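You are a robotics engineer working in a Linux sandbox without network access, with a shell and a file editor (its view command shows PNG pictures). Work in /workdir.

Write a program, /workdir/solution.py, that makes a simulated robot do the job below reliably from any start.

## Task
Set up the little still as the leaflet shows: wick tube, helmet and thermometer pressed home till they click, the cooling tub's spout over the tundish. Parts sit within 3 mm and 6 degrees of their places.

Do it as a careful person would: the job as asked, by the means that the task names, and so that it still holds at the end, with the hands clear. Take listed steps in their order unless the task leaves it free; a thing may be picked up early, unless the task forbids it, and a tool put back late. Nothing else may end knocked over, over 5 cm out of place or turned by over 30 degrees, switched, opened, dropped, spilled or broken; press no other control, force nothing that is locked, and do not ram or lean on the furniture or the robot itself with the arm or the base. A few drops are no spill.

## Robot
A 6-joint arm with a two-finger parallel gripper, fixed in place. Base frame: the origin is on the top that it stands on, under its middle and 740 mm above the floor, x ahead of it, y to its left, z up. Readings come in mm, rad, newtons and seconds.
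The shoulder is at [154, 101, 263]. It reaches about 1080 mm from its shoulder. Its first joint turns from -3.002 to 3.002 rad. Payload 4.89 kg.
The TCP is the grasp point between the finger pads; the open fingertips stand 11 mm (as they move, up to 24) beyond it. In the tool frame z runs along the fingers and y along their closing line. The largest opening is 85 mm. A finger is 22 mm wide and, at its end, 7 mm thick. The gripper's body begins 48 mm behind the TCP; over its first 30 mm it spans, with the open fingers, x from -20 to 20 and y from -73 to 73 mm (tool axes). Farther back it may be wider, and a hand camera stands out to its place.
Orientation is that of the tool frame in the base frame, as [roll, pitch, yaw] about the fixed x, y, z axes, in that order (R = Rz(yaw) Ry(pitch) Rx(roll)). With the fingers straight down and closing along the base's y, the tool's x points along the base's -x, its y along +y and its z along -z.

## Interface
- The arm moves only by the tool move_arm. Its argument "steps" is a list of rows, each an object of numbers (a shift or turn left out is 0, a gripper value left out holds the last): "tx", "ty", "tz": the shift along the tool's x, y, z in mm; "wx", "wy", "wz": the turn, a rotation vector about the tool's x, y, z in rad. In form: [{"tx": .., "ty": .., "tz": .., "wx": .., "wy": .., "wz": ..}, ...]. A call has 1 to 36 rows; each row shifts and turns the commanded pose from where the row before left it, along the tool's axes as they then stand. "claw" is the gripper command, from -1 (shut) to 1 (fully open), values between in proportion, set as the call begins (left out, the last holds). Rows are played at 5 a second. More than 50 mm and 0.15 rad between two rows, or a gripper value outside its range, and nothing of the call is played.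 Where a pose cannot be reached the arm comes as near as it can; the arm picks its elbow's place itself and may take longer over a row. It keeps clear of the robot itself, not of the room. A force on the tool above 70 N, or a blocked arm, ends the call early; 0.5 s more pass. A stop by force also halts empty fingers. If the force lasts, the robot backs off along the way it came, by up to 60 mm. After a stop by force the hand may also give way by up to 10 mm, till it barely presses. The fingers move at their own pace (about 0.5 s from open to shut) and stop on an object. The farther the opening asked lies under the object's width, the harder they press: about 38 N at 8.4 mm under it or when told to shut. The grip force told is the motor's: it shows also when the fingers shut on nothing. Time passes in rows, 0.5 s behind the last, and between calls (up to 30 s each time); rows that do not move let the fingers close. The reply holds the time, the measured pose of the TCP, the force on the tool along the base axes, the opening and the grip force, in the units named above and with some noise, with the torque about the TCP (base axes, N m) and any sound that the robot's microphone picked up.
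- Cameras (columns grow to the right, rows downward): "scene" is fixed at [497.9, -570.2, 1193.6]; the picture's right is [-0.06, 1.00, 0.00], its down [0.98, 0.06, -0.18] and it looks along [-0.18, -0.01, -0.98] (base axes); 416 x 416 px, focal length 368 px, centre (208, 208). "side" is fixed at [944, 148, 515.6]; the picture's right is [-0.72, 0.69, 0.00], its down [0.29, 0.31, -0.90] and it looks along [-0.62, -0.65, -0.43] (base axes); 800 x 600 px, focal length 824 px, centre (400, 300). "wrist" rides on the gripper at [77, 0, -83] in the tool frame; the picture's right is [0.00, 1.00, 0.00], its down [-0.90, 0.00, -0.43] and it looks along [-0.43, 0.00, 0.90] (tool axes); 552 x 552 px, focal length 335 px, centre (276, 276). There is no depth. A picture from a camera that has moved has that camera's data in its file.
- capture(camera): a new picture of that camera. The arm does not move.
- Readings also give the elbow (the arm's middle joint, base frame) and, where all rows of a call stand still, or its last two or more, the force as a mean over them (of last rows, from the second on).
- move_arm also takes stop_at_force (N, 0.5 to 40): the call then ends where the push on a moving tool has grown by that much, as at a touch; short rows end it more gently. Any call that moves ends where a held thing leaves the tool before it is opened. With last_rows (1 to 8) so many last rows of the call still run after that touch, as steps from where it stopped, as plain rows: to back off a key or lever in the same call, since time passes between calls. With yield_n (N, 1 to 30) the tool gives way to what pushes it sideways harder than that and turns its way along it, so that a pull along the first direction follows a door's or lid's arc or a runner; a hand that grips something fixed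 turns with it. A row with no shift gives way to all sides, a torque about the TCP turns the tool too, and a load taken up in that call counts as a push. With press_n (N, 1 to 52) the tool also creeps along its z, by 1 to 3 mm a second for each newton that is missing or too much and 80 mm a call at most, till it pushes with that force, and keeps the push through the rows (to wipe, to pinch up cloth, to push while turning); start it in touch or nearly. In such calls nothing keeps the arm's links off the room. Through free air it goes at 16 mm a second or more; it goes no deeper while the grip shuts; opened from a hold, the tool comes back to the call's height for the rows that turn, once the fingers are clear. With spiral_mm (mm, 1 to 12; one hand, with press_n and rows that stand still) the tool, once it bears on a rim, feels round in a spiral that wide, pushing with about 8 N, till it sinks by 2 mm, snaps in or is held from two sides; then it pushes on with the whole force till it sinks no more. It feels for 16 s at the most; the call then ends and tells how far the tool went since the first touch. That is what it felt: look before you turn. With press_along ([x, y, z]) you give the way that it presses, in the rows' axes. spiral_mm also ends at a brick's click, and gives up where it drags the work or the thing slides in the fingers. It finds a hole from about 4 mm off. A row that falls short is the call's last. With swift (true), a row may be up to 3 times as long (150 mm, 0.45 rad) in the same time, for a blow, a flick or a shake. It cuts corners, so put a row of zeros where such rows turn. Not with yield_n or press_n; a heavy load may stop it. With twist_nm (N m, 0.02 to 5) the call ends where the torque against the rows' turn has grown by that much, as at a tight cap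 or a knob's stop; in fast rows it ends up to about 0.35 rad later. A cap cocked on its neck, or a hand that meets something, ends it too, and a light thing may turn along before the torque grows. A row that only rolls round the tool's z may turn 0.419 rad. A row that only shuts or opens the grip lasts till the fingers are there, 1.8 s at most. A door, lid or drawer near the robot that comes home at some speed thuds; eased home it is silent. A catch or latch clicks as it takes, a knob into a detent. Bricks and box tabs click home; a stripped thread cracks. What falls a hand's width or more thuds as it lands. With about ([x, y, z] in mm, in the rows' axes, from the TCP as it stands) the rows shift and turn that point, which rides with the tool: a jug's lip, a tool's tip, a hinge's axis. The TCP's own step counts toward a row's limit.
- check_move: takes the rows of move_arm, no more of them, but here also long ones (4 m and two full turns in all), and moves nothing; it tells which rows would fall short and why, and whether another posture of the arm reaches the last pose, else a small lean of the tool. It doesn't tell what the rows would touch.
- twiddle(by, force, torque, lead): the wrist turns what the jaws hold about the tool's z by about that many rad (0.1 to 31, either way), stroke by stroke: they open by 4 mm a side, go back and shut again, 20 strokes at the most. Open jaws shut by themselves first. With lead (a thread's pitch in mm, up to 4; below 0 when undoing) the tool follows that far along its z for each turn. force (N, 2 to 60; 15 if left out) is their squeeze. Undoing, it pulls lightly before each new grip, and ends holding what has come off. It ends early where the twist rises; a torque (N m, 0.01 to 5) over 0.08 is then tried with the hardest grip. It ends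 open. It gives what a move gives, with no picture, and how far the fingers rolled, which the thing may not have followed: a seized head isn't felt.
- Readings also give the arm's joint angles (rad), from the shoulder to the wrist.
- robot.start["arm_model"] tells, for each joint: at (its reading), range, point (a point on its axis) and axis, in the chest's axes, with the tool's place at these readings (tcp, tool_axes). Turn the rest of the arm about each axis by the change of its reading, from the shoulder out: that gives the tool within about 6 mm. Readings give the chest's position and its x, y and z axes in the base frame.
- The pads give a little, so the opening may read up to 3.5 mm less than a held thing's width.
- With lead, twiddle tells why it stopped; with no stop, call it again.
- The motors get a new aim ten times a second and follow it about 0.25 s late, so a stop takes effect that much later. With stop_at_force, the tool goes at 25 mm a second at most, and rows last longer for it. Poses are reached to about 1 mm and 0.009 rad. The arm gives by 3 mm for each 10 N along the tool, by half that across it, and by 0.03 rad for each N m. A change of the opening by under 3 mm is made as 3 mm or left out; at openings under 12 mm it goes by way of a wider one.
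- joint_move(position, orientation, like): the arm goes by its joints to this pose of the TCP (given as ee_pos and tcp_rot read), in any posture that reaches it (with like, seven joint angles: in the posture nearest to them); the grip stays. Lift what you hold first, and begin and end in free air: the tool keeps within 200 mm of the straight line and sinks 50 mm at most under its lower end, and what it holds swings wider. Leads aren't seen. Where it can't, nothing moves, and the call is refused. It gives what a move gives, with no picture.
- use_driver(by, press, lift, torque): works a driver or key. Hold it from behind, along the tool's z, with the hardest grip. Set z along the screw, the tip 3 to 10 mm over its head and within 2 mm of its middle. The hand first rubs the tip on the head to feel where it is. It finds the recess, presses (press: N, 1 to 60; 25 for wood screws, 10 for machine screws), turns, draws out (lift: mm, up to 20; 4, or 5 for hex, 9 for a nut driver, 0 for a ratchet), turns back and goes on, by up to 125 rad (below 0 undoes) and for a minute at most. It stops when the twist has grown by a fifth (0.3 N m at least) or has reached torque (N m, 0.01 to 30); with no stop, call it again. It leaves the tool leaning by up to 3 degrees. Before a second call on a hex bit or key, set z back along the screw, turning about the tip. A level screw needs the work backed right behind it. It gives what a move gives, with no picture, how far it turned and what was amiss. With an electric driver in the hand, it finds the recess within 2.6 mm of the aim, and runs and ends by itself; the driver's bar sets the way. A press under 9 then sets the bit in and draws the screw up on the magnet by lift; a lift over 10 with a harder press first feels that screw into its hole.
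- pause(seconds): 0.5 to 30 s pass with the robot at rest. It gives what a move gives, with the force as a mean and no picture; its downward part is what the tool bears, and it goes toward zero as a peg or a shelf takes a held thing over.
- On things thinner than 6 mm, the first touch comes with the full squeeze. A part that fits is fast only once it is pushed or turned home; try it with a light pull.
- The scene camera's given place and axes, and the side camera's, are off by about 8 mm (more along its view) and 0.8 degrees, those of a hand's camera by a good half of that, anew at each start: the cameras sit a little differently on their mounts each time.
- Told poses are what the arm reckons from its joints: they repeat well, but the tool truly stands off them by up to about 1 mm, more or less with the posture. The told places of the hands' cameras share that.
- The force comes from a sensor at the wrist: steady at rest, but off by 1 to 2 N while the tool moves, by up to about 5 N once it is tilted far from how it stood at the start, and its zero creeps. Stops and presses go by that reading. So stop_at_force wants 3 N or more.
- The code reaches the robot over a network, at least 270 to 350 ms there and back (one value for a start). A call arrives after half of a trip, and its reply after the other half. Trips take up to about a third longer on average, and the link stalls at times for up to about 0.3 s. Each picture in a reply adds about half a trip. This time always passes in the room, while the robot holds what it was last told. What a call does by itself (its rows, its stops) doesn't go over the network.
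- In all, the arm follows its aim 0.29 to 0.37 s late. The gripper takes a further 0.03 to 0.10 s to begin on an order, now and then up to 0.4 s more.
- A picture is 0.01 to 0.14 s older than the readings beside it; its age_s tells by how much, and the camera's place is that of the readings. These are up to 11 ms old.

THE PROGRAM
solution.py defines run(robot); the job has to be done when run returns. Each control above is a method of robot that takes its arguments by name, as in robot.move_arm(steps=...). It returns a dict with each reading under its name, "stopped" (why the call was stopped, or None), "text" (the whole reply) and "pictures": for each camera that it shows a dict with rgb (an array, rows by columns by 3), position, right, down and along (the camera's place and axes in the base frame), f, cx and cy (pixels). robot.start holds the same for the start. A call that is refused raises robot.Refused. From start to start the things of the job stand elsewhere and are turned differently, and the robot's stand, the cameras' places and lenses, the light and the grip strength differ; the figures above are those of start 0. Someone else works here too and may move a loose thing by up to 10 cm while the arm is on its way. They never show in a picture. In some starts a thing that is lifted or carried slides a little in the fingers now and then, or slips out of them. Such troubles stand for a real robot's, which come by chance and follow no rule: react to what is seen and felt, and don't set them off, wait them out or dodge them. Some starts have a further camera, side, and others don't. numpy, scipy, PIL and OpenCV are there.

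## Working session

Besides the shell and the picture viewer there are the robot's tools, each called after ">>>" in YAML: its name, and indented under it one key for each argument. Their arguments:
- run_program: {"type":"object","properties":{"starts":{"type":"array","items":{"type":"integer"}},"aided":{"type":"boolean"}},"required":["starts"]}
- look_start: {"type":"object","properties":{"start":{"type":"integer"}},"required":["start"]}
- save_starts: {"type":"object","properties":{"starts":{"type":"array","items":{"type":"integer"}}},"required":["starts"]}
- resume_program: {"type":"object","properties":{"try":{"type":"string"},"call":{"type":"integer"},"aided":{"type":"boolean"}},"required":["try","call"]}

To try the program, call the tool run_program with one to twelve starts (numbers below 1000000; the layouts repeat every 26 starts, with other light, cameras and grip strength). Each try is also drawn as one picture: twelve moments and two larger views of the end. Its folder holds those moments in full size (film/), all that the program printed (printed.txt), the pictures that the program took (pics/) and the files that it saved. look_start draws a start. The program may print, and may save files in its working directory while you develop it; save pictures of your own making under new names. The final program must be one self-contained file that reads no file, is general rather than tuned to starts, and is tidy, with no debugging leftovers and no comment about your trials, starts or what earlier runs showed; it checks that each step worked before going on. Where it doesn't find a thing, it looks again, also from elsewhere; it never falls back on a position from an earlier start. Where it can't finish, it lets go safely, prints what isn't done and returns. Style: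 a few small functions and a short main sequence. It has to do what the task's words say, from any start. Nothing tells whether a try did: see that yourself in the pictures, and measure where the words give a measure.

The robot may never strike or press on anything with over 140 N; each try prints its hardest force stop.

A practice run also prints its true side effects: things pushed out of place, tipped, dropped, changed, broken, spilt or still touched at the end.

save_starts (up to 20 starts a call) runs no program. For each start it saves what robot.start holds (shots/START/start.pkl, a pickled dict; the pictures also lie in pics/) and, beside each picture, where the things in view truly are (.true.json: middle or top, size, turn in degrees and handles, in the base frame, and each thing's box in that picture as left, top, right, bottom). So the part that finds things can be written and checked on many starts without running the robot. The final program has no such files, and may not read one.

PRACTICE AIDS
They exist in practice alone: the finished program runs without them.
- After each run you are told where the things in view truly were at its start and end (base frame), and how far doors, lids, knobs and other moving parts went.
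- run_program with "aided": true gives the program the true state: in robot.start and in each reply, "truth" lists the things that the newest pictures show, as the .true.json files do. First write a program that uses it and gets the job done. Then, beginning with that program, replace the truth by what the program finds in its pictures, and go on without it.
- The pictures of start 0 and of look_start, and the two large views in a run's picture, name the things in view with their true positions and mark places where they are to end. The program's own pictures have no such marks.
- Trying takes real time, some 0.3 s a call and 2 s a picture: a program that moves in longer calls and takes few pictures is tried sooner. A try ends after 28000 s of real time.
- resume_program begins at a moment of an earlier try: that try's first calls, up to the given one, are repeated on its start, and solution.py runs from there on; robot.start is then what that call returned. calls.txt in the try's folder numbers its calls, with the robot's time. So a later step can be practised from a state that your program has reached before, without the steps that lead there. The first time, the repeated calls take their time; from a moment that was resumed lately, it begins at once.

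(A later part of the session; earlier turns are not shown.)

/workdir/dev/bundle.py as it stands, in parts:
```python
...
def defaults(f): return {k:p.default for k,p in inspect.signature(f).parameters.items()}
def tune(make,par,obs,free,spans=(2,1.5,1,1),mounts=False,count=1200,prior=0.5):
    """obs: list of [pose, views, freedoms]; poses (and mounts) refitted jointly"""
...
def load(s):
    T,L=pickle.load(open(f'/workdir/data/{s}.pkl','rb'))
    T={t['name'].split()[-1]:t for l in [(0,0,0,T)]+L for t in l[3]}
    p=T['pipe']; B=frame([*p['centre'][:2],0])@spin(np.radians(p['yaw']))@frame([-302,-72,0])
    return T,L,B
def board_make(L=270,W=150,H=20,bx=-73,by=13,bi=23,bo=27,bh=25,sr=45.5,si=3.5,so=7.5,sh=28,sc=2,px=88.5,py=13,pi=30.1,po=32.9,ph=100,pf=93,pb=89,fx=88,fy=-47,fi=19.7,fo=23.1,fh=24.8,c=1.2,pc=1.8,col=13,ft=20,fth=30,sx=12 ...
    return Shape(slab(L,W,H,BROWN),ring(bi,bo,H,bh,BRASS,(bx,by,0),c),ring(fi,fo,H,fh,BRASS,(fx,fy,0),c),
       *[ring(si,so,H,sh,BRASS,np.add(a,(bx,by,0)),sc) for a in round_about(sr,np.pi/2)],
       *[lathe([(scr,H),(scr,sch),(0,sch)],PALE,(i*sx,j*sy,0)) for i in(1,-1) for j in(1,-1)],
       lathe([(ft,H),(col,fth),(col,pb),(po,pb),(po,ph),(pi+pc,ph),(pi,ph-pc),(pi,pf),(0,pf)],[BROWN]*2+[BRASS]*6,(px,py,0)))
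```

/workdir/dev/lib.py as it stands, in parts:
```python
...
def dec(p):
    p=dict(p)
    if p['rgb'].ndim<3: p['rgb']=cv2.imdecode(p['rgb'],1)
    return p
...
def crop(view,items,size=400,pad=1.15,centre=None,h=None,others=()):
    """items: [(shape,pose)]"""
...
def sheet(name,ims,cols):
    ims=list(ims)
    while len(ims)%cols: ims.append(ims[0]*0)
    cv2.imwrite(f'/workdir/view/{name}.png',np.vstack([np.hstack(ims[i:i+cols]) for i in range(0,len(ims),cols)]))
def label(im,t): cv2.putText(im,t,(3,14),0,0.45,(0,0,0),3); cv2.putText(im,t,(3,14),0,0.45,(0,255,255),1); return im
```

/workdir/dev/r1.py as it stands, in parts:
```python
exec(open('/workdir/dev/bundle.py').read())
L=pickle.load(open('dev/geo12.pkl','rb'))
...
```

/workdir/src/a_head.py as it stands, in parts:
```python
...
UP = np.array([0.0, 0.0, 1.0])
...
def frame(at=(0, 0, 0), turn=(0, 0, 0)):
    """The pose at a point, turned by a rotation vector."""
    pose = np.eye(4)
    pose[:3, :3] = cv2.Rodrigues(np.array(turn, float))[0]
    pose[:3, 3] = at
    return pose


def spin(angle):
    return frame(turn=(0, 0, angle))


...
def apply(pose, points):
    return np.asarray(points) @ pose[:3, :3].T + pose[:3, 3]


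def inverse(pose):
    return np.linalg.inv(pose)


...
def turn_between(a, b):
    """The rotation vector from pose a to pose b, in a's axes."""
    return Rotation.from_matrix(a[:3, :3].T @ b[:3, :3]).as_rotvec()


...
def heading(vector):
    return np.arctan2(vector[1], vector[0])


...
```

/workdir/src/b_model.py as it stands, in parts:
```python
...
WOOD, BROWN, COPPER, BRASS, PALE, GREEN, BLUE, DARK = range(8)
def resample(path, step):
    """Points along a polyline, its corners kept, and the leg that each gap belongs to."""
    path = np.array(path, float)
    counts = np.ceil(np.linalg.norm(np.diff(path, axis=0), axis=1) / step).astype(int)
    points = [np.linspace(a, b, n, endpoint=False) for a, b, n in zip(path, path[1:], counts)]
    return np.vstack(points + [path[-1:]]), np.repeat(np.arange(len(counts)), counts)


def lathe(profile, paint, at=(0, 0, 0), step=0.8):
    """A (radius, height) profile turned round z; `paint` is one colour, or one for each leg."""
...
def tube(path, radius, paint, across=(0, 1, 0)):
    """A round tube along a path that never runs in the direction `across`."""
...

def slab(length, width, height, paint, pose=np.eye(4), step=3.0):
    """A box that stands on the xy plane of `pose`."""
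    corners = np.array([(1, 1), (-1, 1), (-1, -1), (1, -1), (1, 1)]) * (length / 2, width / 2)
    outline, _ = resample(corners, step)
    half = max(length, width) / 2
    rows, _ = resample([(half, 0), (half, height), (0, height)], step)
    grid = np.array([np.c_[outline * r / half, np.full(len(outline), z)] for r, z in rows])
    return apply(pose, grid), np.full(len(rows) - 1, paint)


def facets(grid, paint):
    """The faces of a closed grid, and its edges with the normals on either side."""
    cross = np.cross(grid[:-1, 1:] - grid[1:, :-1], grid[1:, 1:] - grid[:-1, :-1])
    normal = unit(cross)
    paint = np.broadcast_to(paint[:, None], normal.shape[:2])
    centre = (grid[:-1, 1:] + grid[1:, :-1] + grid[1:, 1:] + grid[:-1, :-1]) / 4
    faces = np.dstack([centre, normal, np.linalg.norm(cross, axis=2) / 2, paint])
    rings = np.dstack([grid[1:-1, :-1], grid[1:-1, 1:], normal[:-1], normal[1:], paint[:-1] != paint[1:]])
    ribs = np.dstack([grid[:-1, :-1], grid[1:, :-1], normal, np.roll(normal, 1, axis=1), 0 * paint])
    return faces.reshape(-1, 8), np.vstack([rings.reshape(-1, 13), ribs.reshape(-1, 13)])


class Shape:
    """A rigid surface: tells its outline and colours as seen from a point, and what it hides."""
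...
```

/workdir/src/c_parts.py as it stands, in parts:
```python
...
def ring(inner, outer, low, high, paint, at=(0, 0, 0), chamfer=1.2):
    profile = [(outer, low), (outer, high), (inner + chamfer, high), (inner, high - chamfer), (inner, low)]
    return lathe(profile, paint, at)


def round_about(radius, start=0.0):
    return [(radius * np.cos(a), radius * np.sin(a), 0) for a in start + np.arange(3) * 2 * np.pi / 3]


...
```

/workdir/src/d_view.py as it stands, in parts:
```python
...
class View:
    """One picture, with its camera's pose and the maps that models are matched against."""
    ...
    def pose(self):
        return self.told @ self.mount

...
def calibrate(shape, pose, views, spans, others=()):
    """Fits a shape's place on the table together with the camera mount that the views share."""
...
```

View /workdir/view/g1.png

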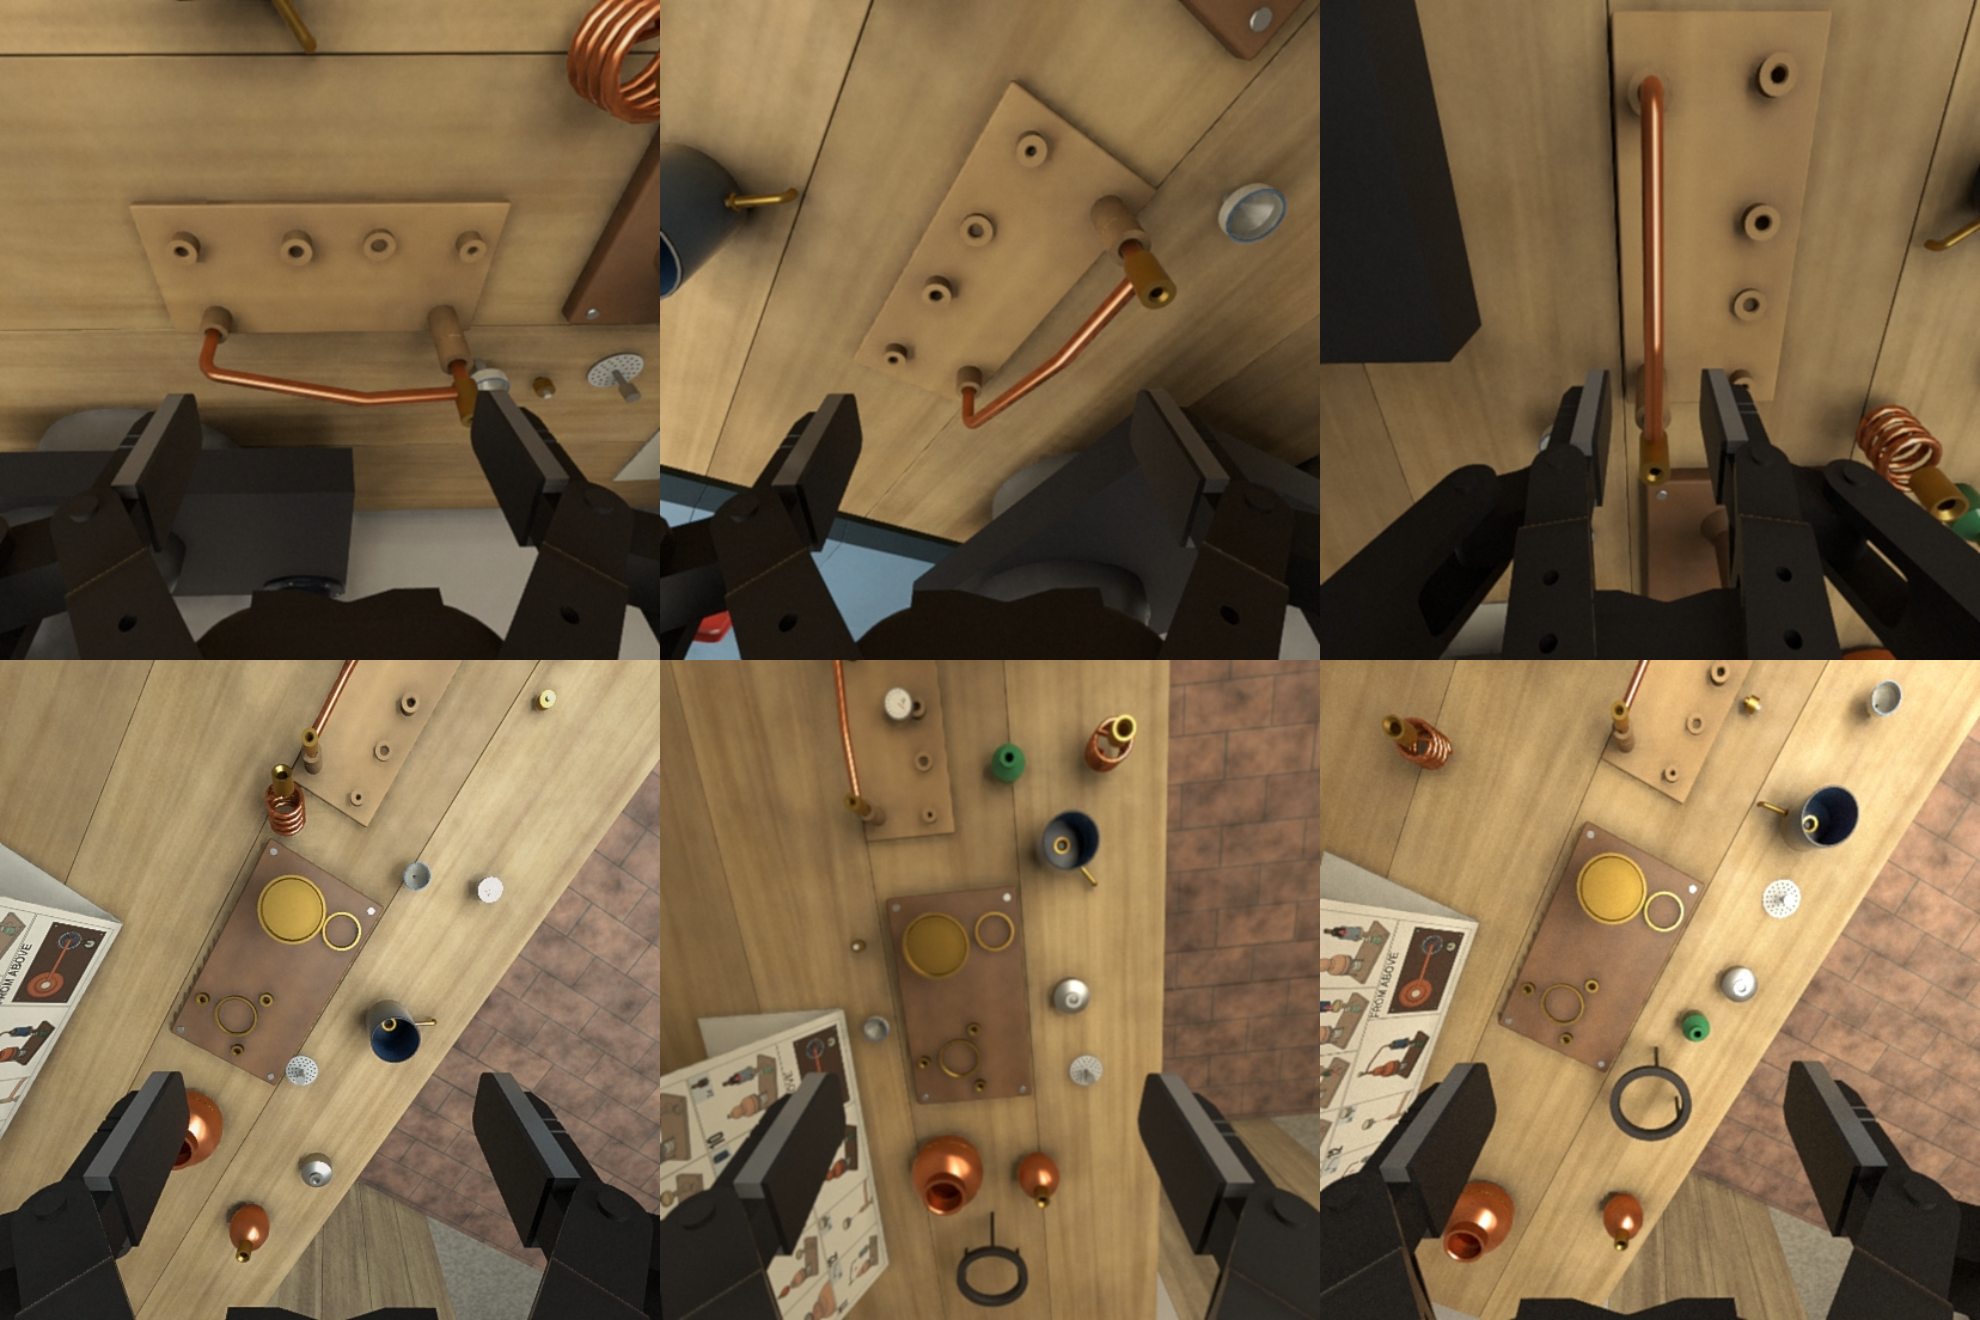

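```bash
cd /workdir && python - <<'EOF'
s=open('src/b_model.py').read()
a=s.index('def slab('); b=s.index('def facets(')
s=s[:a]+'''def slab(length, width, height, paint, pose=np.eye(4), bevel=0.1, step=2.0):
    """A box that stands on the xy plane of `pose`."""
    half = np.array([length, width]) / 2
    outline, _ = resample(np.array([(1, 1), (-1, 1), (-1, -1), (1, -1), (1, 1)]) * half, step)
    middle = half.min() - 0.1
    rows, _ = resample([(middle, 0), (0, 0), (0, height - bevel), (bevel, height), (middle, height)], step)
    grid = np.array([np.c_[outline * (1 - inset / half), np.full(len(outline), z)] for inset, z in rows])
    return apply(pose, grid), np.full(len(rows) - 1, paint)


'''+s[b:]
open('src/b_model.py','w').write(s)
s=open('dev/bundle.py').read()
s=s[:s.index('def board_make')]+'''def board_make(L=273.9,W=153.1,H=17.5,bv=2,bx=-72.5,by=13,bi=22.6,bo=26.9,bh=22.7,sr=45.9,si=3.4,so=7.8,sh=25.8,sc=1.6,px=87.7,py=13,pi=30.1,po=33.3,ph=99.2,pf=92.2,pb=88.5,fx=87.5,fy=-47.6,fi=19.7,fo=23.1,fh=21.1,c=1.3,pc=1.6,col=13,ft=20.6,fth=29.4,sx=125.3,sy=65.3,scr=4.3,sch=18.5):
    return Shape(slab(L,W,H,BROWN,bevel=bv),ring(bi,bo,H-1,bh,BRASS,(bx,by,0),c),ring(fi,fo,H-1,fh,BRASS,(fx,fy,0),c),
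       *[ring(si,so,H-1,sh,BRASS,np.add(a,(bx,by,0)),sc) for a in round_about(sr,np.pi/2)],
       *[lathe([(scr,H-1),(scr,sch),(0,sch)],PALE,(i*sx,j*sy,0)) for i in(1,-1) for j in(1,-1)],
       lathe([(ft,H),(col,fth),(col,pb),(po,pb),(po,ph),(pi+pc,ph),(pi,ph-pc),(pi,pf),(0,pf)],[BROWN]*2+[BRASS]*6,(px,py,0)))
def rack_make(L=224,W=102,H=8,cx=90,cy=-30,h1=62,h2=30,r1=8.5,r2=8.5,x0=-2,x1=55,x2=105,x3=174,y=-56,z0=17,z1=13,z2=17,z3=18,o0=7,o1=8.5,o2=8,o3=8,tx=160):
    return Shape(slab(L,W,H,WOOD,frame((cx,cy,0)),bevel=.5),ring(5,r1,H,h1,WOOD),ring(5,r2,H,h2,WOOD,(tx,0,0)),
       *[ring(o-4.5,o,H,z,WOOD,(x,y,0)) for x,z,o in ((x0,z0,o0),(x1,z1,o1),(x2,z2,o2),(x3,z3,o3))])
'''
open('dev/bundle.py','w').write(s)
EOF
cat > dev/b4.py <<'EOF'
exec(open('/workdir/dev/bundle.py').read())
L=pickle.load(open('dev/geo12.pkl','rb'))
_,B,m=pickle.load(open('dev/b12b.pkl','rb'))
V=[View(dec(l[2]),m,85) for l in L if l[0]=='board' and l[1]=='wrist']
par=defaults(board_make); sh=board_make()
D=[[B,V,ON_TABLE,12,B]]
for s in (55,56,57,59,60,62,66,68,19,21,23,33,35,74):
    T,L,B0=load(s); V=[View(dec(l[1]),None,85) for l in L if l[0] in('cal','high')]
    B,m=calibrate(sh,B0@frame((-5,-1,0)),V,(10,10,8,6,4,3,2,2,1.5))
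    D.append([B,V,ON_TABLE,s,B0])
def show():
    for o in D: m=o[1][0].mount; print(o[3],m[:3,3].round(1),np.degrees(turn_between(np.eye(4),m)).round(2),(inverse(o[4])@o[0])[:2,3].round(1),np.degrees(turn_between(o[4],o[0])[2]).round(2))
    print(np.mean([o[1][0].mount[:3,3] for o in D],0))
show()
par=tune(board_make,par,D,list(par),spans=(1.5,1.2,1,1),mounts=True,count=900); show()
pickle.dump((par,{o[3]:(o[0],o[1][0].mount) for o in D}),open('dev/board.pkl','wb'))
EOF
time python dev/b4.py
```

```text
12 [-3.   2.6 -6.1] [0.03 0.49 0.62] [-0.  0.] 0.0
55 [-2.2 -1.4  1.3] [ 0.36  0.41 -1.21] [-3.6 -0.6] 0.93
56 [-1.2 -2.4  2.9] [-0.02  0.64 -0.98] [-3.6 -0.4] 0.62
57 [ 0.6  1.7 -2.1] [ 0.31  0.09 -0.83] [-4.1 -1.2] 0.57
59 [-0.  -0.4  9.8] [ 0.39 -0.27  1.54] [-4.3 -0.9] -0.99
60 [-2.1  2.5 -0.1] [-0.02  0.26 -0.  ] [-4.1 -1.5] 0.44
62 [2.9 1.6 2.9] [-0.02 -0.05 -0.27] [-4.9 -2.1] 0.58
66 [-1.9  1.3 -1.4] [-0.07  0.13 -0.29] [-4.6 -1.6] 0.35
68 [1.5 2.4 0.2] [-0.25  0.27  0.65] [-5.1 -1.6] -0.25
19 [-1.6 -0.2  3.9] [ 0.63  0.31 -0.14] [-4.4 -0.7] 0.1
21 [ 1.1 -0.1  1.9] [0.02 0.17 0.37] [-3.6 -2.3] -0.07
23 [-0.2 -2.5  8.5] [ 0.26  0.31 -0.17] [-5.2 -1.9] 0.03
33 [-0.2 -1.5 -3.5] [-0.16 -0.43  1.61] [-3.3 -1.7] -1.67
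35 [-2.4 -2.   2.8] [0.08 0.2  0.26] [-4.1 -2. ] -0.34
74 [ 1.1 -0.5  8.1] [ 0.46 -0.07  0.5 ] [-5.  -1.6] -0.38
[-0.51018585  0.07605454  1.93469025]
{'L': 274.81, 'W': 153.87, 'H': 16.72, 'bv': 1.49, 'bx': -72.66, 'by': 12.93, 'bi': 23.25, 'bo': 27.05, 'bh': 22.23, 'sr': 46.05, 'si': 3.89, 'so': 7.93, 'sh': 25.38, 'sc': 0.81, 'px': 87.63, 'py': 13.03, 'pi': 29.67, 'po': 33.71, 'ph': 99.44, 'pf': 92.61, 'pb': 89.04, 'fx': 87.6, 'fy': -47.12, 'fi': 19.62, 'fo': 23.15, 'fh': 22.33, 'c': 0.46, 'pc': 1.47, 'col': 12.75, 'ft': 20.8, 'fth': 28.37, 'sx': 125.81, 'sy': 65.55, 'scr': 4.17, 'sch': 17.94} rms 0.372
12 [-2.8  2.  -6.6] [-0.07  0.46  0.59] [-0.1  0. ] -0.03
55 [-1.9 -1.8  0.5] [ 0.3   0.35 -1.08] [-3.6 -0.5] 0.76
56 [-1.  -3.   2.1] [-0.08  0.59 -0.83] [-3.6 -0.4] 0.42
57 [ 0.9  1.4 -2.8] [ 0.25  0.03 -0.7 ] [-4.1 -1.2] 0.4
59 [-0.9 -0.7  9. ] [ 0.37 -0.07  0.85] [-4.4 -0.9] -0.29
60 [-1.7  2.  -0.9] [-0.09  0.19  0.11] [-4.1 -1.5] 0.28
62 [3.1 1.2 2.1] [-0.07 -0.08 -0.18] [-4.9 -2.1] 0.46
66 [-1.7  0.7 -2.1] [-0.16  0.1  -0.3 ] [-4.6 -1.5] 0.28
68 [ 1.7  2.3 -0.7] [-0.24  0.25  0.47] [-5.1 -1.6] -0.1
19 [-1.3 -0.5  3.1] [ 0.6   0.29 -0.21] [-4.5 -0.8] 0.09
21 [ 0.8 -0.4  1.1] [-0.02  0.26  0.11] [-3.6 -2.4] 0.17
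23 [-0.3 -2.9  7.7] [ 0.22  0.34 -0.29] [-5.3 -1.9] 0.12
33 [-2.4 -1.8 -4.2] [-0.21  0.04  0.32] [-3.3 -1.9] -0.36
35 [-2.8 -2.3  1.9] [ 0.02  0.3  -0.16] [-4.1 -2. ] 0.05
74 [ 1.1 -0.5  7.3] [ 0.48 -0.06  0.25] [-5.  -1.7] -0.13
[-0.62762555 -0.28088572  1.15897762]
real	0m44.672s
user	0m48.980s
sys	0m1.131s
```

```bash
cd /workdir && cat > src/c_parts.py <<'EOF'
# ---------------------------------------------------------------- the still's parts

BURNER_RING, PEDESTAL, FLASK_RING = (-72.5, 13, 0), (87.5, 13, 0), (87.5, -47, 0)


def ring(inner, outer, low, high, paint, at=(0, 0, 0), chamfer=1.0):
    profile = [(outer, low), (outer, high), (inner + chamfer, high), (inner, high - chamfer), (inner, low)]
    return lathe(profile, paint, at)


def threefold(radius):
    return [(radius * np.cos(a), radius * np.sin(a), 0) for a in np.radians((90, 210, 330))]


def board_shape():
    screws = [lathe([(4.2, 16), (4.2, 18), (0, 18)], PALE, (x, y, 0)) for x in (-125.8, 125.8) for y in (-65.5, 65.5)]
    sockets = [ring(3.7, 7.9, 16, 25.5, BRASS, np.add(at, BURNER_RING)) for at in threefold(46)]
    pedestal = lathe([(20.8, 16.5), (12.8, 28.5), (12.8, 89), (33.6, 89), (33.6, 99.4), (31.3, 99.4), (29.8, 97.9),
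                      (29.8, 92.5), (0, 92.5)], [BROWN] * 2 + [BRASS] * 6, PEDESTAL)
    return Shape(slab(274.8, 153.9, 16.7, BROWN, bevel=1.5), pedestal, *screws, *sockets,
                 ring(23, 27, 16, 22.3, BRASS, BURNER_RING), ring(19.5, 23.1, 16, 22.3, BRASS, FLASK_RING))


def burner_shape():
    return Shape(lathe([(0, 0), (21, 0), (22, 1), (22, 20), (9.5, 26), (9.5, 31), (5.5, 31), (4.3, 29.8),
                        (4.3, 24), (0, 24)], PALE))


def wick_shape():
    return Shape(lathe([(0, 0), (3, 0), (4, 1), (4, 4.7), (8, 4.7), (8, 14.5), (2.9, 14.5), (2.9, 19.3), (0, 19.3)],
                       [BRASS] * 6 + [PALE] * 2, step=0.5))


def trivet_shape():
    legs = [lathe([(0, 0), (2, 0), (3, 1), (3, 62)], DARK, at) for at in threefold(46)]
    return Shape(lathe([(37, 62), (50, 62), (50, 70), (39, 70), (37, 68), (37, 62)], DARK), *legs)


def boiler_shape():
    return Shape(lathe([(0, 0), (34, 0), (36, 2), (36, 6), (45.5, 6), (49, 16), (49, 24.4), (49.6, 25), (49, 25.6),
                        (48.5, 36), (42, 48), (28, 57), (28, 72), (24.5, 72), (23, 70.5), (23, 53), (20, 53),
                        (20, 40), (0, 20)], COPPER))


def sieve_shape():
    return Shape(lathe([(0, 0), (22, 0), (22, 2), (3, 2), (3, 19), (6, 19), (6, 31), (0, 31)], PALE))


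def helmet_shape():
    return Shape(lathe([(0, 0), (21, 0), (22.4, 1.5), (22.4, 8), (25, 8), (28.8, 16), (29.5, 24), (27.5, 34),
                        (21, 44.5), (10, 52), (10, 70), (8.4, 70), (5, 66.6), (5, 52), (0, 52)],
                       [COPPER] * 9 + [BRASS] * 5))


def flask_shape():
    return Shape(lathe([(0, 0), (17.8, 0), (18, 1.5), (18, 26), (9, 36), (9, 44), (5, 44), (5, 30), (0, 30)], GREEN))


def tundish_shape():
    return Shape(lathe([(0, 0), (2.7, 0), (3.7, 1.5), (3.7, 12.5), (15, 21.5), (15, 31), (13.4, 31), (13.4, 22.5),
                        (2, 13.5), (0, 13.5)], PALE, step=0.6))


def tub_shape():
    body = lathe([(0, 0), (28, 0), (29, 1), (29, 68), (27, 68), (27, 3), (0, 3)], [BLUE] * 3 + [PALE] + [BLUE] * 2)
    spout = tube([(29, 0, 16), (55, 0, 15), (58.5, 0, 13.5), (60, 0, 10), (60, 0, 5.5)], 3.2, BRASS)
    return Shape(body, spout, ring(3.6, 8, 3, 11, BRASS, chamfer=2))


def worm_shape():
    turns = np.linspace(0, 4, 65)
    helix = np.c_[18 * np.cos(2 * np.pi * turns), 18 * np.sin(2 * np.pi * turns), 12 + 10.2 * turns]
    collar = lathe([(0, 64), (10.2, 64), (10.2, 84), (8.2, 84), (5, 81), (5, 66), (0, 66)], BRASS)
    return Shape(collar, tube(helix, 3, COPPER, UP), lathe([(0, 0), (2, 0), (3, 1), (3, 12), (0, 13)], COPPER),
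                 tube([helix[-1], (0, 0, 58), (0, 0, 64)], 3, COPPER))


def pipe_shape():
    head = lathe([(0, 31.5), (3.5, 31.5), (4.5, 32.5), (4.5, 63), (7.5, 63), (7.5, 89), (4, 89), (2.4, 87.5),
                  (2.4, 78), (0, 78)], [COPPER] * 3 + [BRASS] * 6)
    bend = [(6, 0, 69.5), (66.5, 0, 73), (151, 0, 54), (157.5, 0, 50), (160, 0, 42), (160, 0, 0)]
    return Shape(head, tube(bend, 4.4, COPPER))


def thermometer_shape():
    return Shape(lathe([(0, 0), (1.4, 0), (2, 0.8), (2, 11), (14, 13), (14, 24), (0, 24)], PALE, step=0.6))


EOF
cat >> dev/bundle.py <<'EOF'
NAMES='burner wick trivet boiler sieve helmet flask tundish tub worm pipe thermometer'.split()
def tname(n): return 'tube' if n=='wick' else n
def truepose(n,t):
    P=frame([*t['centre'][:2],t['foot_top_z'][0]])@spin(np.radians(t['yaw']))
    if n=='tub': P=P@frame([0,17,0])@spin(-np.pi/2)
    if n=='pipe': P=P@frame([-79.5,0,0])
    return P
STARTS=(55,56,57,59,60,62,66,68,19,21,23,33,35,74)
EOF
cat > dev/p1.py <<'EOF'
exec(open('/workdir/dev/bundle.py').read())
S={n:globals()[n+'_shape']() for n in NAMES}; sh=board_shape(); cal={}; R={n:[] for n in S}; ims={n:[] for n in S}
for s in STARTS:
    T,L,B0=load(s); V=[View(dec(l[1]),None,85) for l in L]
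    B,m=calibrate(sh,B0@frame((-5,-1,0)),[v for v,l in zip(V,L) if l[0] in('cal','high')],(10,10,8,6,4,3,2))
    for v in V: v.mount=m
    B,m=calibrate(sh,B,V,(4,3,2,1.5,1,1)); cal[s]=(B,m)
    print(s,m[:3,3].round(1),np.degrees(turn_between(np.eye(4),m)).round(2),(inverse(B0)@B)[:2,3].round(1),np.degrees(turn_between(B0,B)[2]).round(2))
    for v,l in zip(V,L):
        n='wick' if l[0]=='tube' else l[0]
        if n not in S: continue
        t=[t for t in l[3] if t['name'].endswith(l[0])]
        if not t or t[0]['tilt']: continue
        P0=truepose(n,t[0]); P=fit(S[n],P0,[v],ON_TABLE if n in('trivet','tub','worm','pipe') else ON_TABLE[:2],count=500)
        d=P[:3,3]-P0[:3,3]; a=heading(P0[:3,3]-v.pose[:3,3])
        R[n].append([*(spin(-a)[:3,:3]@d)[:2],*(P0[:3,:3].T@d)[:2],np.degrees(turn_between(P0,P)[2])])
        if len(ims[n])<2: ims[n].append(label(crop(v,[(S[n],P)],size=320,pad=1),n))
pickle.dump(cal,open('dev/cal.pkl','wb'))
for n in S: print(n,len(R[n]),np.mean(R[n],0).round(2),np.std(R[n],0).round(2))
sheet('g1',sum(ims.values(),[]),6)
EOF
time python dev/p1.py
```

```text
55 [-0.4 -1.7  0.9] [ 0.33  0.05 -0.38] [-3.7 -0.3] -0.04
56 [ 0.2 -3.   2.6] [-0.09  0.36 -0.42] [-3.8 -0.3] -0.02
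57 [ 1.5  1.  -2.4] [ 0.17 -0.1  -0.34] [-4.1 -1. ] -0.01
59 [-0.7 -0.4  9.5] [ 0.43 -0.09  0.61] [-4.6 -0.8] -0.06
60 [-1.4  1.9 -0.6] [-0.11  0.12  0.36] [-4.1 -1.5] 0.02
62 [3.6 1.  2.6] [-0.11 -0.21  0.23] [-5.  -1.8] -0.0
66 [-1.1  0.4 -2.1] [-0.21 -0.03 -0.14] [-4.7 -1.5] 0.06
68 [ 1.8  2.5 -0.2] [-0.2   0.23  0.36] [-5.2 -1.4] -0.01
19 [-0.9 -0.7  3.6] [ 0.58  0.19 -0.07] [-4.4 -0.6] -0.06
21 [ 1.  -0.2  1.4] [0.02 0.22 0.16] [-3.7 -2.2] 0.1
23 [-0.2 -3.3  7.9] [ 0.18  0.29 -0.26] [-5.4 -1.9] 0.06
33 [-2.9 -1.2 -3.7] [-0.1   0.14  0.  ] [-3.3 -1.9] -0.04
35 [-2.5 -1.9  2.2] [ 0.1   0.22 -0.17] [-4.2 -1.8] 0.05
74 [ 0.7 -1.1  7.5] [0.39 0.03 0.11] [-5.1 -1.7] 0.0
burner 14 [ 0.34 -0.21 -0.02 -0.09  0.  ] [0.52 0.8  0.75 0.7  0.  ]
wick 11 [ 0.41 -0.11 -0.13  0.18  0.  ] [0.63 0.6  0.62 0.71 0.  ]
trivet 14 [ 0.37  0.03  0.04  0.16 -0.01] [0.82 0.57 0.62 0.85 0.42]
boiler 14 [ 0.71 -0.19 -0.45 -0.47  0.  ] [0.63 0.64 0.58 0.76 0.  ]
sieve 14 [ 0.72 -0.02 -0.44  0.14  0.  ] [0.47 0.8  0.71 0.81 0.  ]
helmet 14 [ 0.38 -0.08 -0.03  0.15  0.  ] [0.52 0.6  0.63 0.61 0.  ]
flask 14 [ 0.13 -0.25 -0.04 -0.07  0.  ] [0.69 0.45 0.75 0.43 0.  ]
tundish 13 [ 0.63 -0.37 -0.11  0.11  0.  ] [0.48 0.55 0.64 0.8  0.  ]
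tub 14 [ 0.66  0.09 -0.16  0.24 -0.6 ] [0.86 0.67 0.68 1.04 0.87]
worm 6 [ 0.44 -0.06 -0.39 -0.14  2.18] [0.35 0.6  0.42 0.58 2.97]
pipe 14 [ 0.34 -0.22  0.44  0.27 -0.1 ] [0.79 0.69 0.62 0.78 0.18]
thermometer 11 [0.53 0.12 0.25 0.47 0.  ] [0.89 0.63 0.83 0.72 0.  ]
real	1m38.181s
user	1m30.907s
sys	0m0.850s
```

View /workdir/view/g1.png

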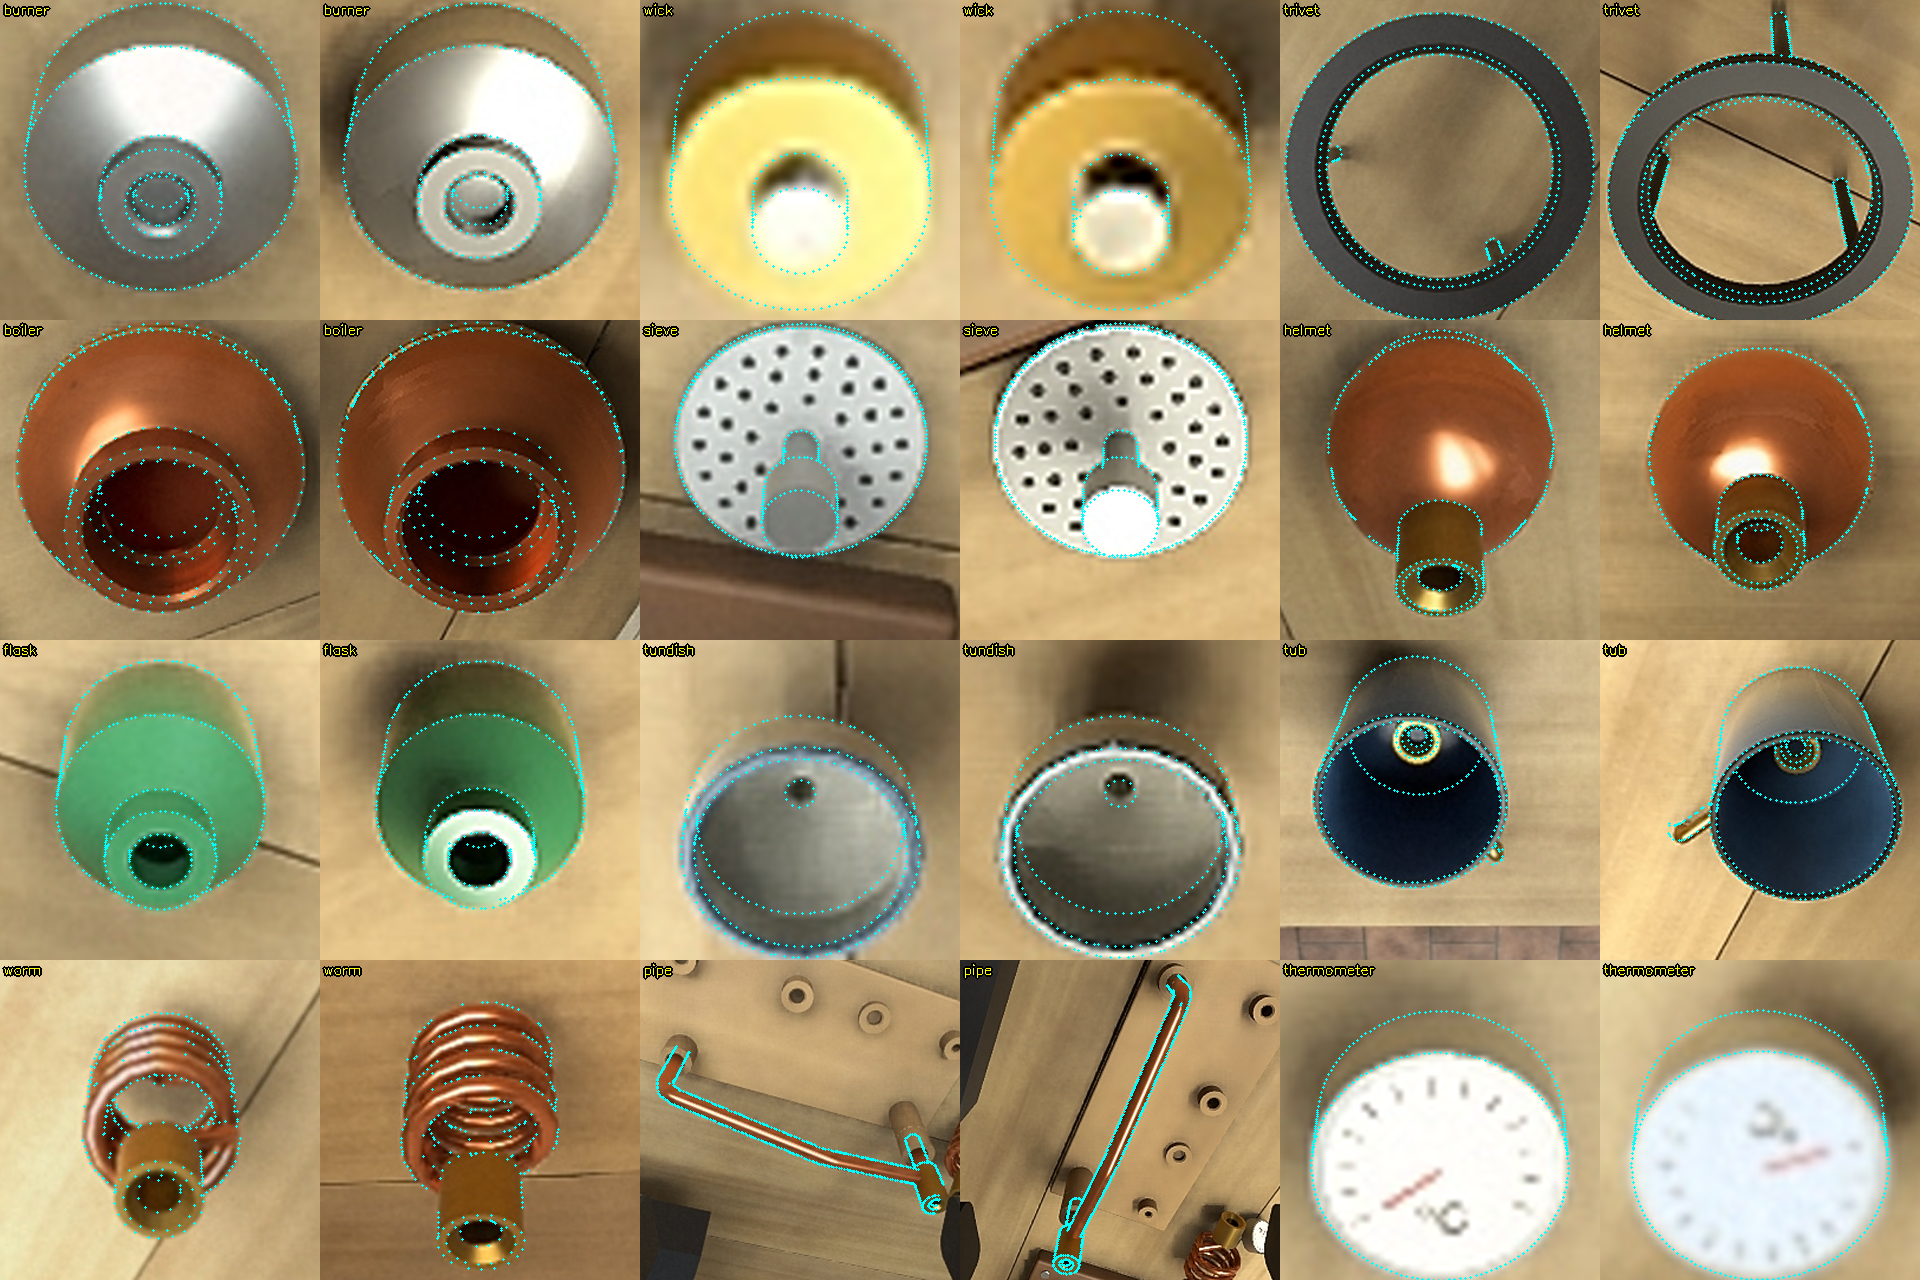

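```bash
cd /workdir && cat >> dev/bundle.py <<'EOF'
def leaf_make(W=420,S=292,lean=.436,y0=-96.5,z0=0):
    return Shape(slab(W,S,2,PALE,frame((0,y0,z0),(np.pi/2-lean,0,0))@frame((0,S/2,-2)),step=4))
EOF
cat > dev/r2.py <<'EOF'
exec(open('/workdir/dev/bundle.py').read())
cal=pickle.load(open('dev/cal.pkl','rb'))
D=[];E=[];pipe=pipe_shape()
class O: pass
for s in (55,56,57,60,19,21,33):
    T,L,B0=load(s); B,m=cal[s]; V=[View(dec(l[1]),m,85) for l in L]
    o=O(); o.shape=pipe; o.pose=truepose('pipe',T['pipe'])
    print((inverse(B)@o.pose)[:3,3].round(1))
    D.append([B@frame((227,73.5,0)),[v for v,l in zip(V,L) if l[0] in('pipe','survey')],ON_TABLE[:0],[o]])
    t=T['leaflet']; E.append([frame([*t['centre'][:2],0])@spin(np.radians(t['yaw'])),V,ON_TABLE[:0]])
par=defaults(rack_make)
par=tune(rack_make,par,D,'L W cx cy h1 h2 x0 x1 x2 x3 y z0 z1 z2 z3'.split(),spans=(4,3,3,2,2),count=700)
par=tune(rack_make,par,D,list(par),spans=(1.5,1.5),count=700)
sh=rack_make(**par); ims=[crop(D[i][1][-1],[(sh,D[i][0])],size=640,pad=1,others=D[i][3]) for i in (0,1,4)]
sh=leaf_make()
for i,j in((0,0),(4,0),(2,10)): ims.append(crop(E[i][1][j],[(sh,E[i][0])],size=640,centre=(276,276),h=276))
S=pickle.load(open('shots/0/start.pkl','rb')); t=[t for t in json.load(open('shots/0/pics/000_side.true.json'))['things'] if t['name']=='leaflet']
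for s in (0,19):
  S=pickle.load(open(f'shots/{s}/start.pkl','rb'))
  t=[t for f in glob.glob(f'shots/{s}/pics/*.true.json') for t in json.load(open(f))['things'] if t['name']=='leaflet']
  if not t: print('no leaflet',s); continue
  t=t[0];P=frame([*t['centre'][:2],0])@spin(np.radians(t['yaw']))
  for c in ('scene','side'):
    if c in S['pictures']: ims.append(crop(View(S['pictures'][c]),[(sh,P)],size=640))
sheet('g1',ims[:9],3)
EOF
time python dev/r2.py
```

```text
[226.1  72.5   8. ]
[226.3  72.4   8. ]
[226.6  73.1   8. ]
[226.6  73.4   8. ]
[226.9  72.9   8. ]
[226.3  73.8   8. ]
[225.7  74.1   8. ]
{'L': 224.89, 'W': 105.45, 'cx': 88.64, 'cy': -32.24, 'h1': 59.52, 'h2': 27.85, 'x0': -2.88, 'x1': 53.65, 'x2': 103.92, 'x3': 172.93, 'y': -56.23, 'z0': 17.21, 'z1': 12.91, 'z2': 17.26, 'z3': 18.51} rms 0.648
{'L': 224.88, 'W': 105.62, 'H': 7.5, 'cx': 88.68, 'cy': -32.23, 'h1': 60.22, 'h2': 27.36, 'r1': 9.39, 'r2': 9.25, 'x0': -3.09, 'x1': 53.29, 'x2': 103.61, 'x3': 172.65, 'y': -56.26, 'z0': 17.76, 'z1': 13.19, 'z2': 17.67, 'z3': 18.56, 'o0': 7.01, 'o1': 8.87, 'o2': 8.34, 'o3': 8.15, 'tx': 160.15} rms 0.516
no leaflet 0
no leaflet 19
real	0m23.393s
user	0m23.071s
sys	0m1.379s
```

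View /workdir/view/g1.png

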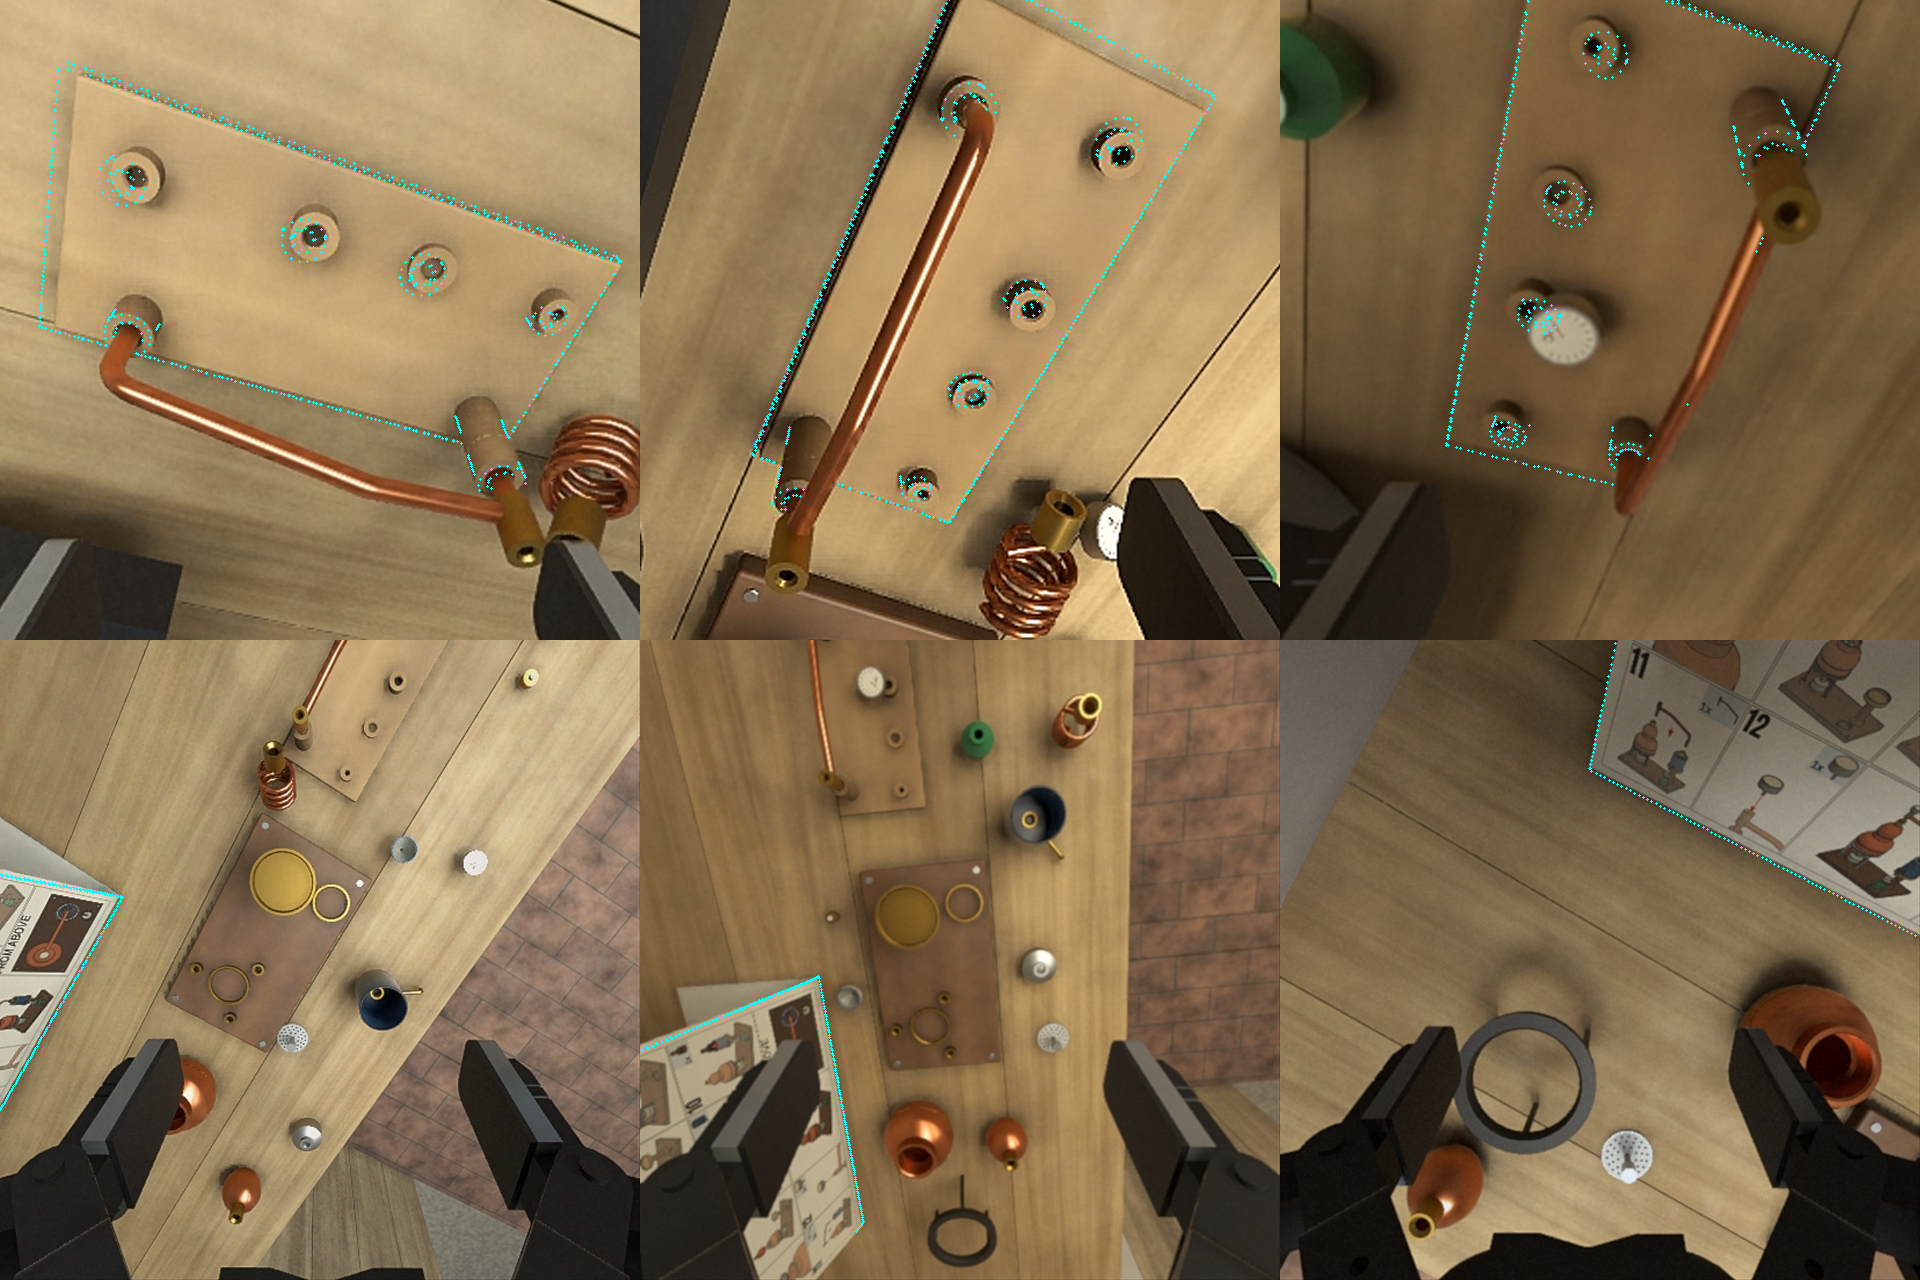

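```bash
cd /workdir && cat > dev/r2.py <<'EOF'
exec(open('/workdir/dev/bundle.py').read())
cal=pickle.load(open('dev/cal.pkl','rb'))
D=[];pipe=pipe_shape()
class O: pass
for s in (55,56,57,60,19,21,33,62):
    T,L,B0=load(s); B,m=cal[s]; V=[View(dec(l[1]),m,85) for l in L if l[0]=='pipe']
    o=O(); o.shape=pipe; o.pose=truepose('pipe',T['pipe'])
    D.append([B@frame((226.4,73,0)),V,ON_TABLE[:0],[o]])
par=defaults(rack_make); par.update(L=219,W=104,cx=85,cy=-32,x0=-5,x1=50,x2=100,x3=168,y=-59,h1=60,h2=28,r1=9.3,r2=9.3)
par=tune(rack_make,par,D,'L W cx cy h1 h2 x0 x1 x2 x3 y z0 z1 z2 z3'.split(),spans=(5,4,3,3,2,2),count=900)
par=tune(rack_make,par,D,list(par),spans=(1.5,1.5),count=900)
sh=rack_make(**par); ims=[crop(D[i][1][-1],[(sh,D[i][0])],size=640,pad=1,others=D[i][3]) for i in (0,1,4)]
sheet('g1',ims[:9],3)
EOF
time python dev/r2.py
```

```text
{'L': 218.74, 'W': 104.9, 'cx': 86.11, 'cy': -32.14, 'h1': 57.24, 'h2': 27.45, 'x0': -4.0, 'x1': 51.12, 'x2': 100.83, 'x3': 168.83, 'y': -59.72, 'z0': 18.98, 'z1': 12.74, 'z2': 18.58, 'z3': 18.36} rms 0.706
{'L': 218.82, 'W': 105.18, 'H': 7.78, 'cx': 86.12, 'cy': -32.04, 'h1': 56.99, 'h2': 27.4, 'r1': 9.6, 'r2': 9.88, 'x0': -3.99, 'x1': 51.11, 'x2': 100.89, 'x3': 168.83, 'y': -59.76, 'z0': 19.16, 'z1': 13.04, 'z2': 18.85, 'z3': 18.45, 'o0': 7.23, 'o1': 8.87, 'o2': 8.4, 'o3': 8.14, 'tx': 160.44} rms 0.541
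real	0m9.619s
user	0m8.814s
sys	0m0.534s
```

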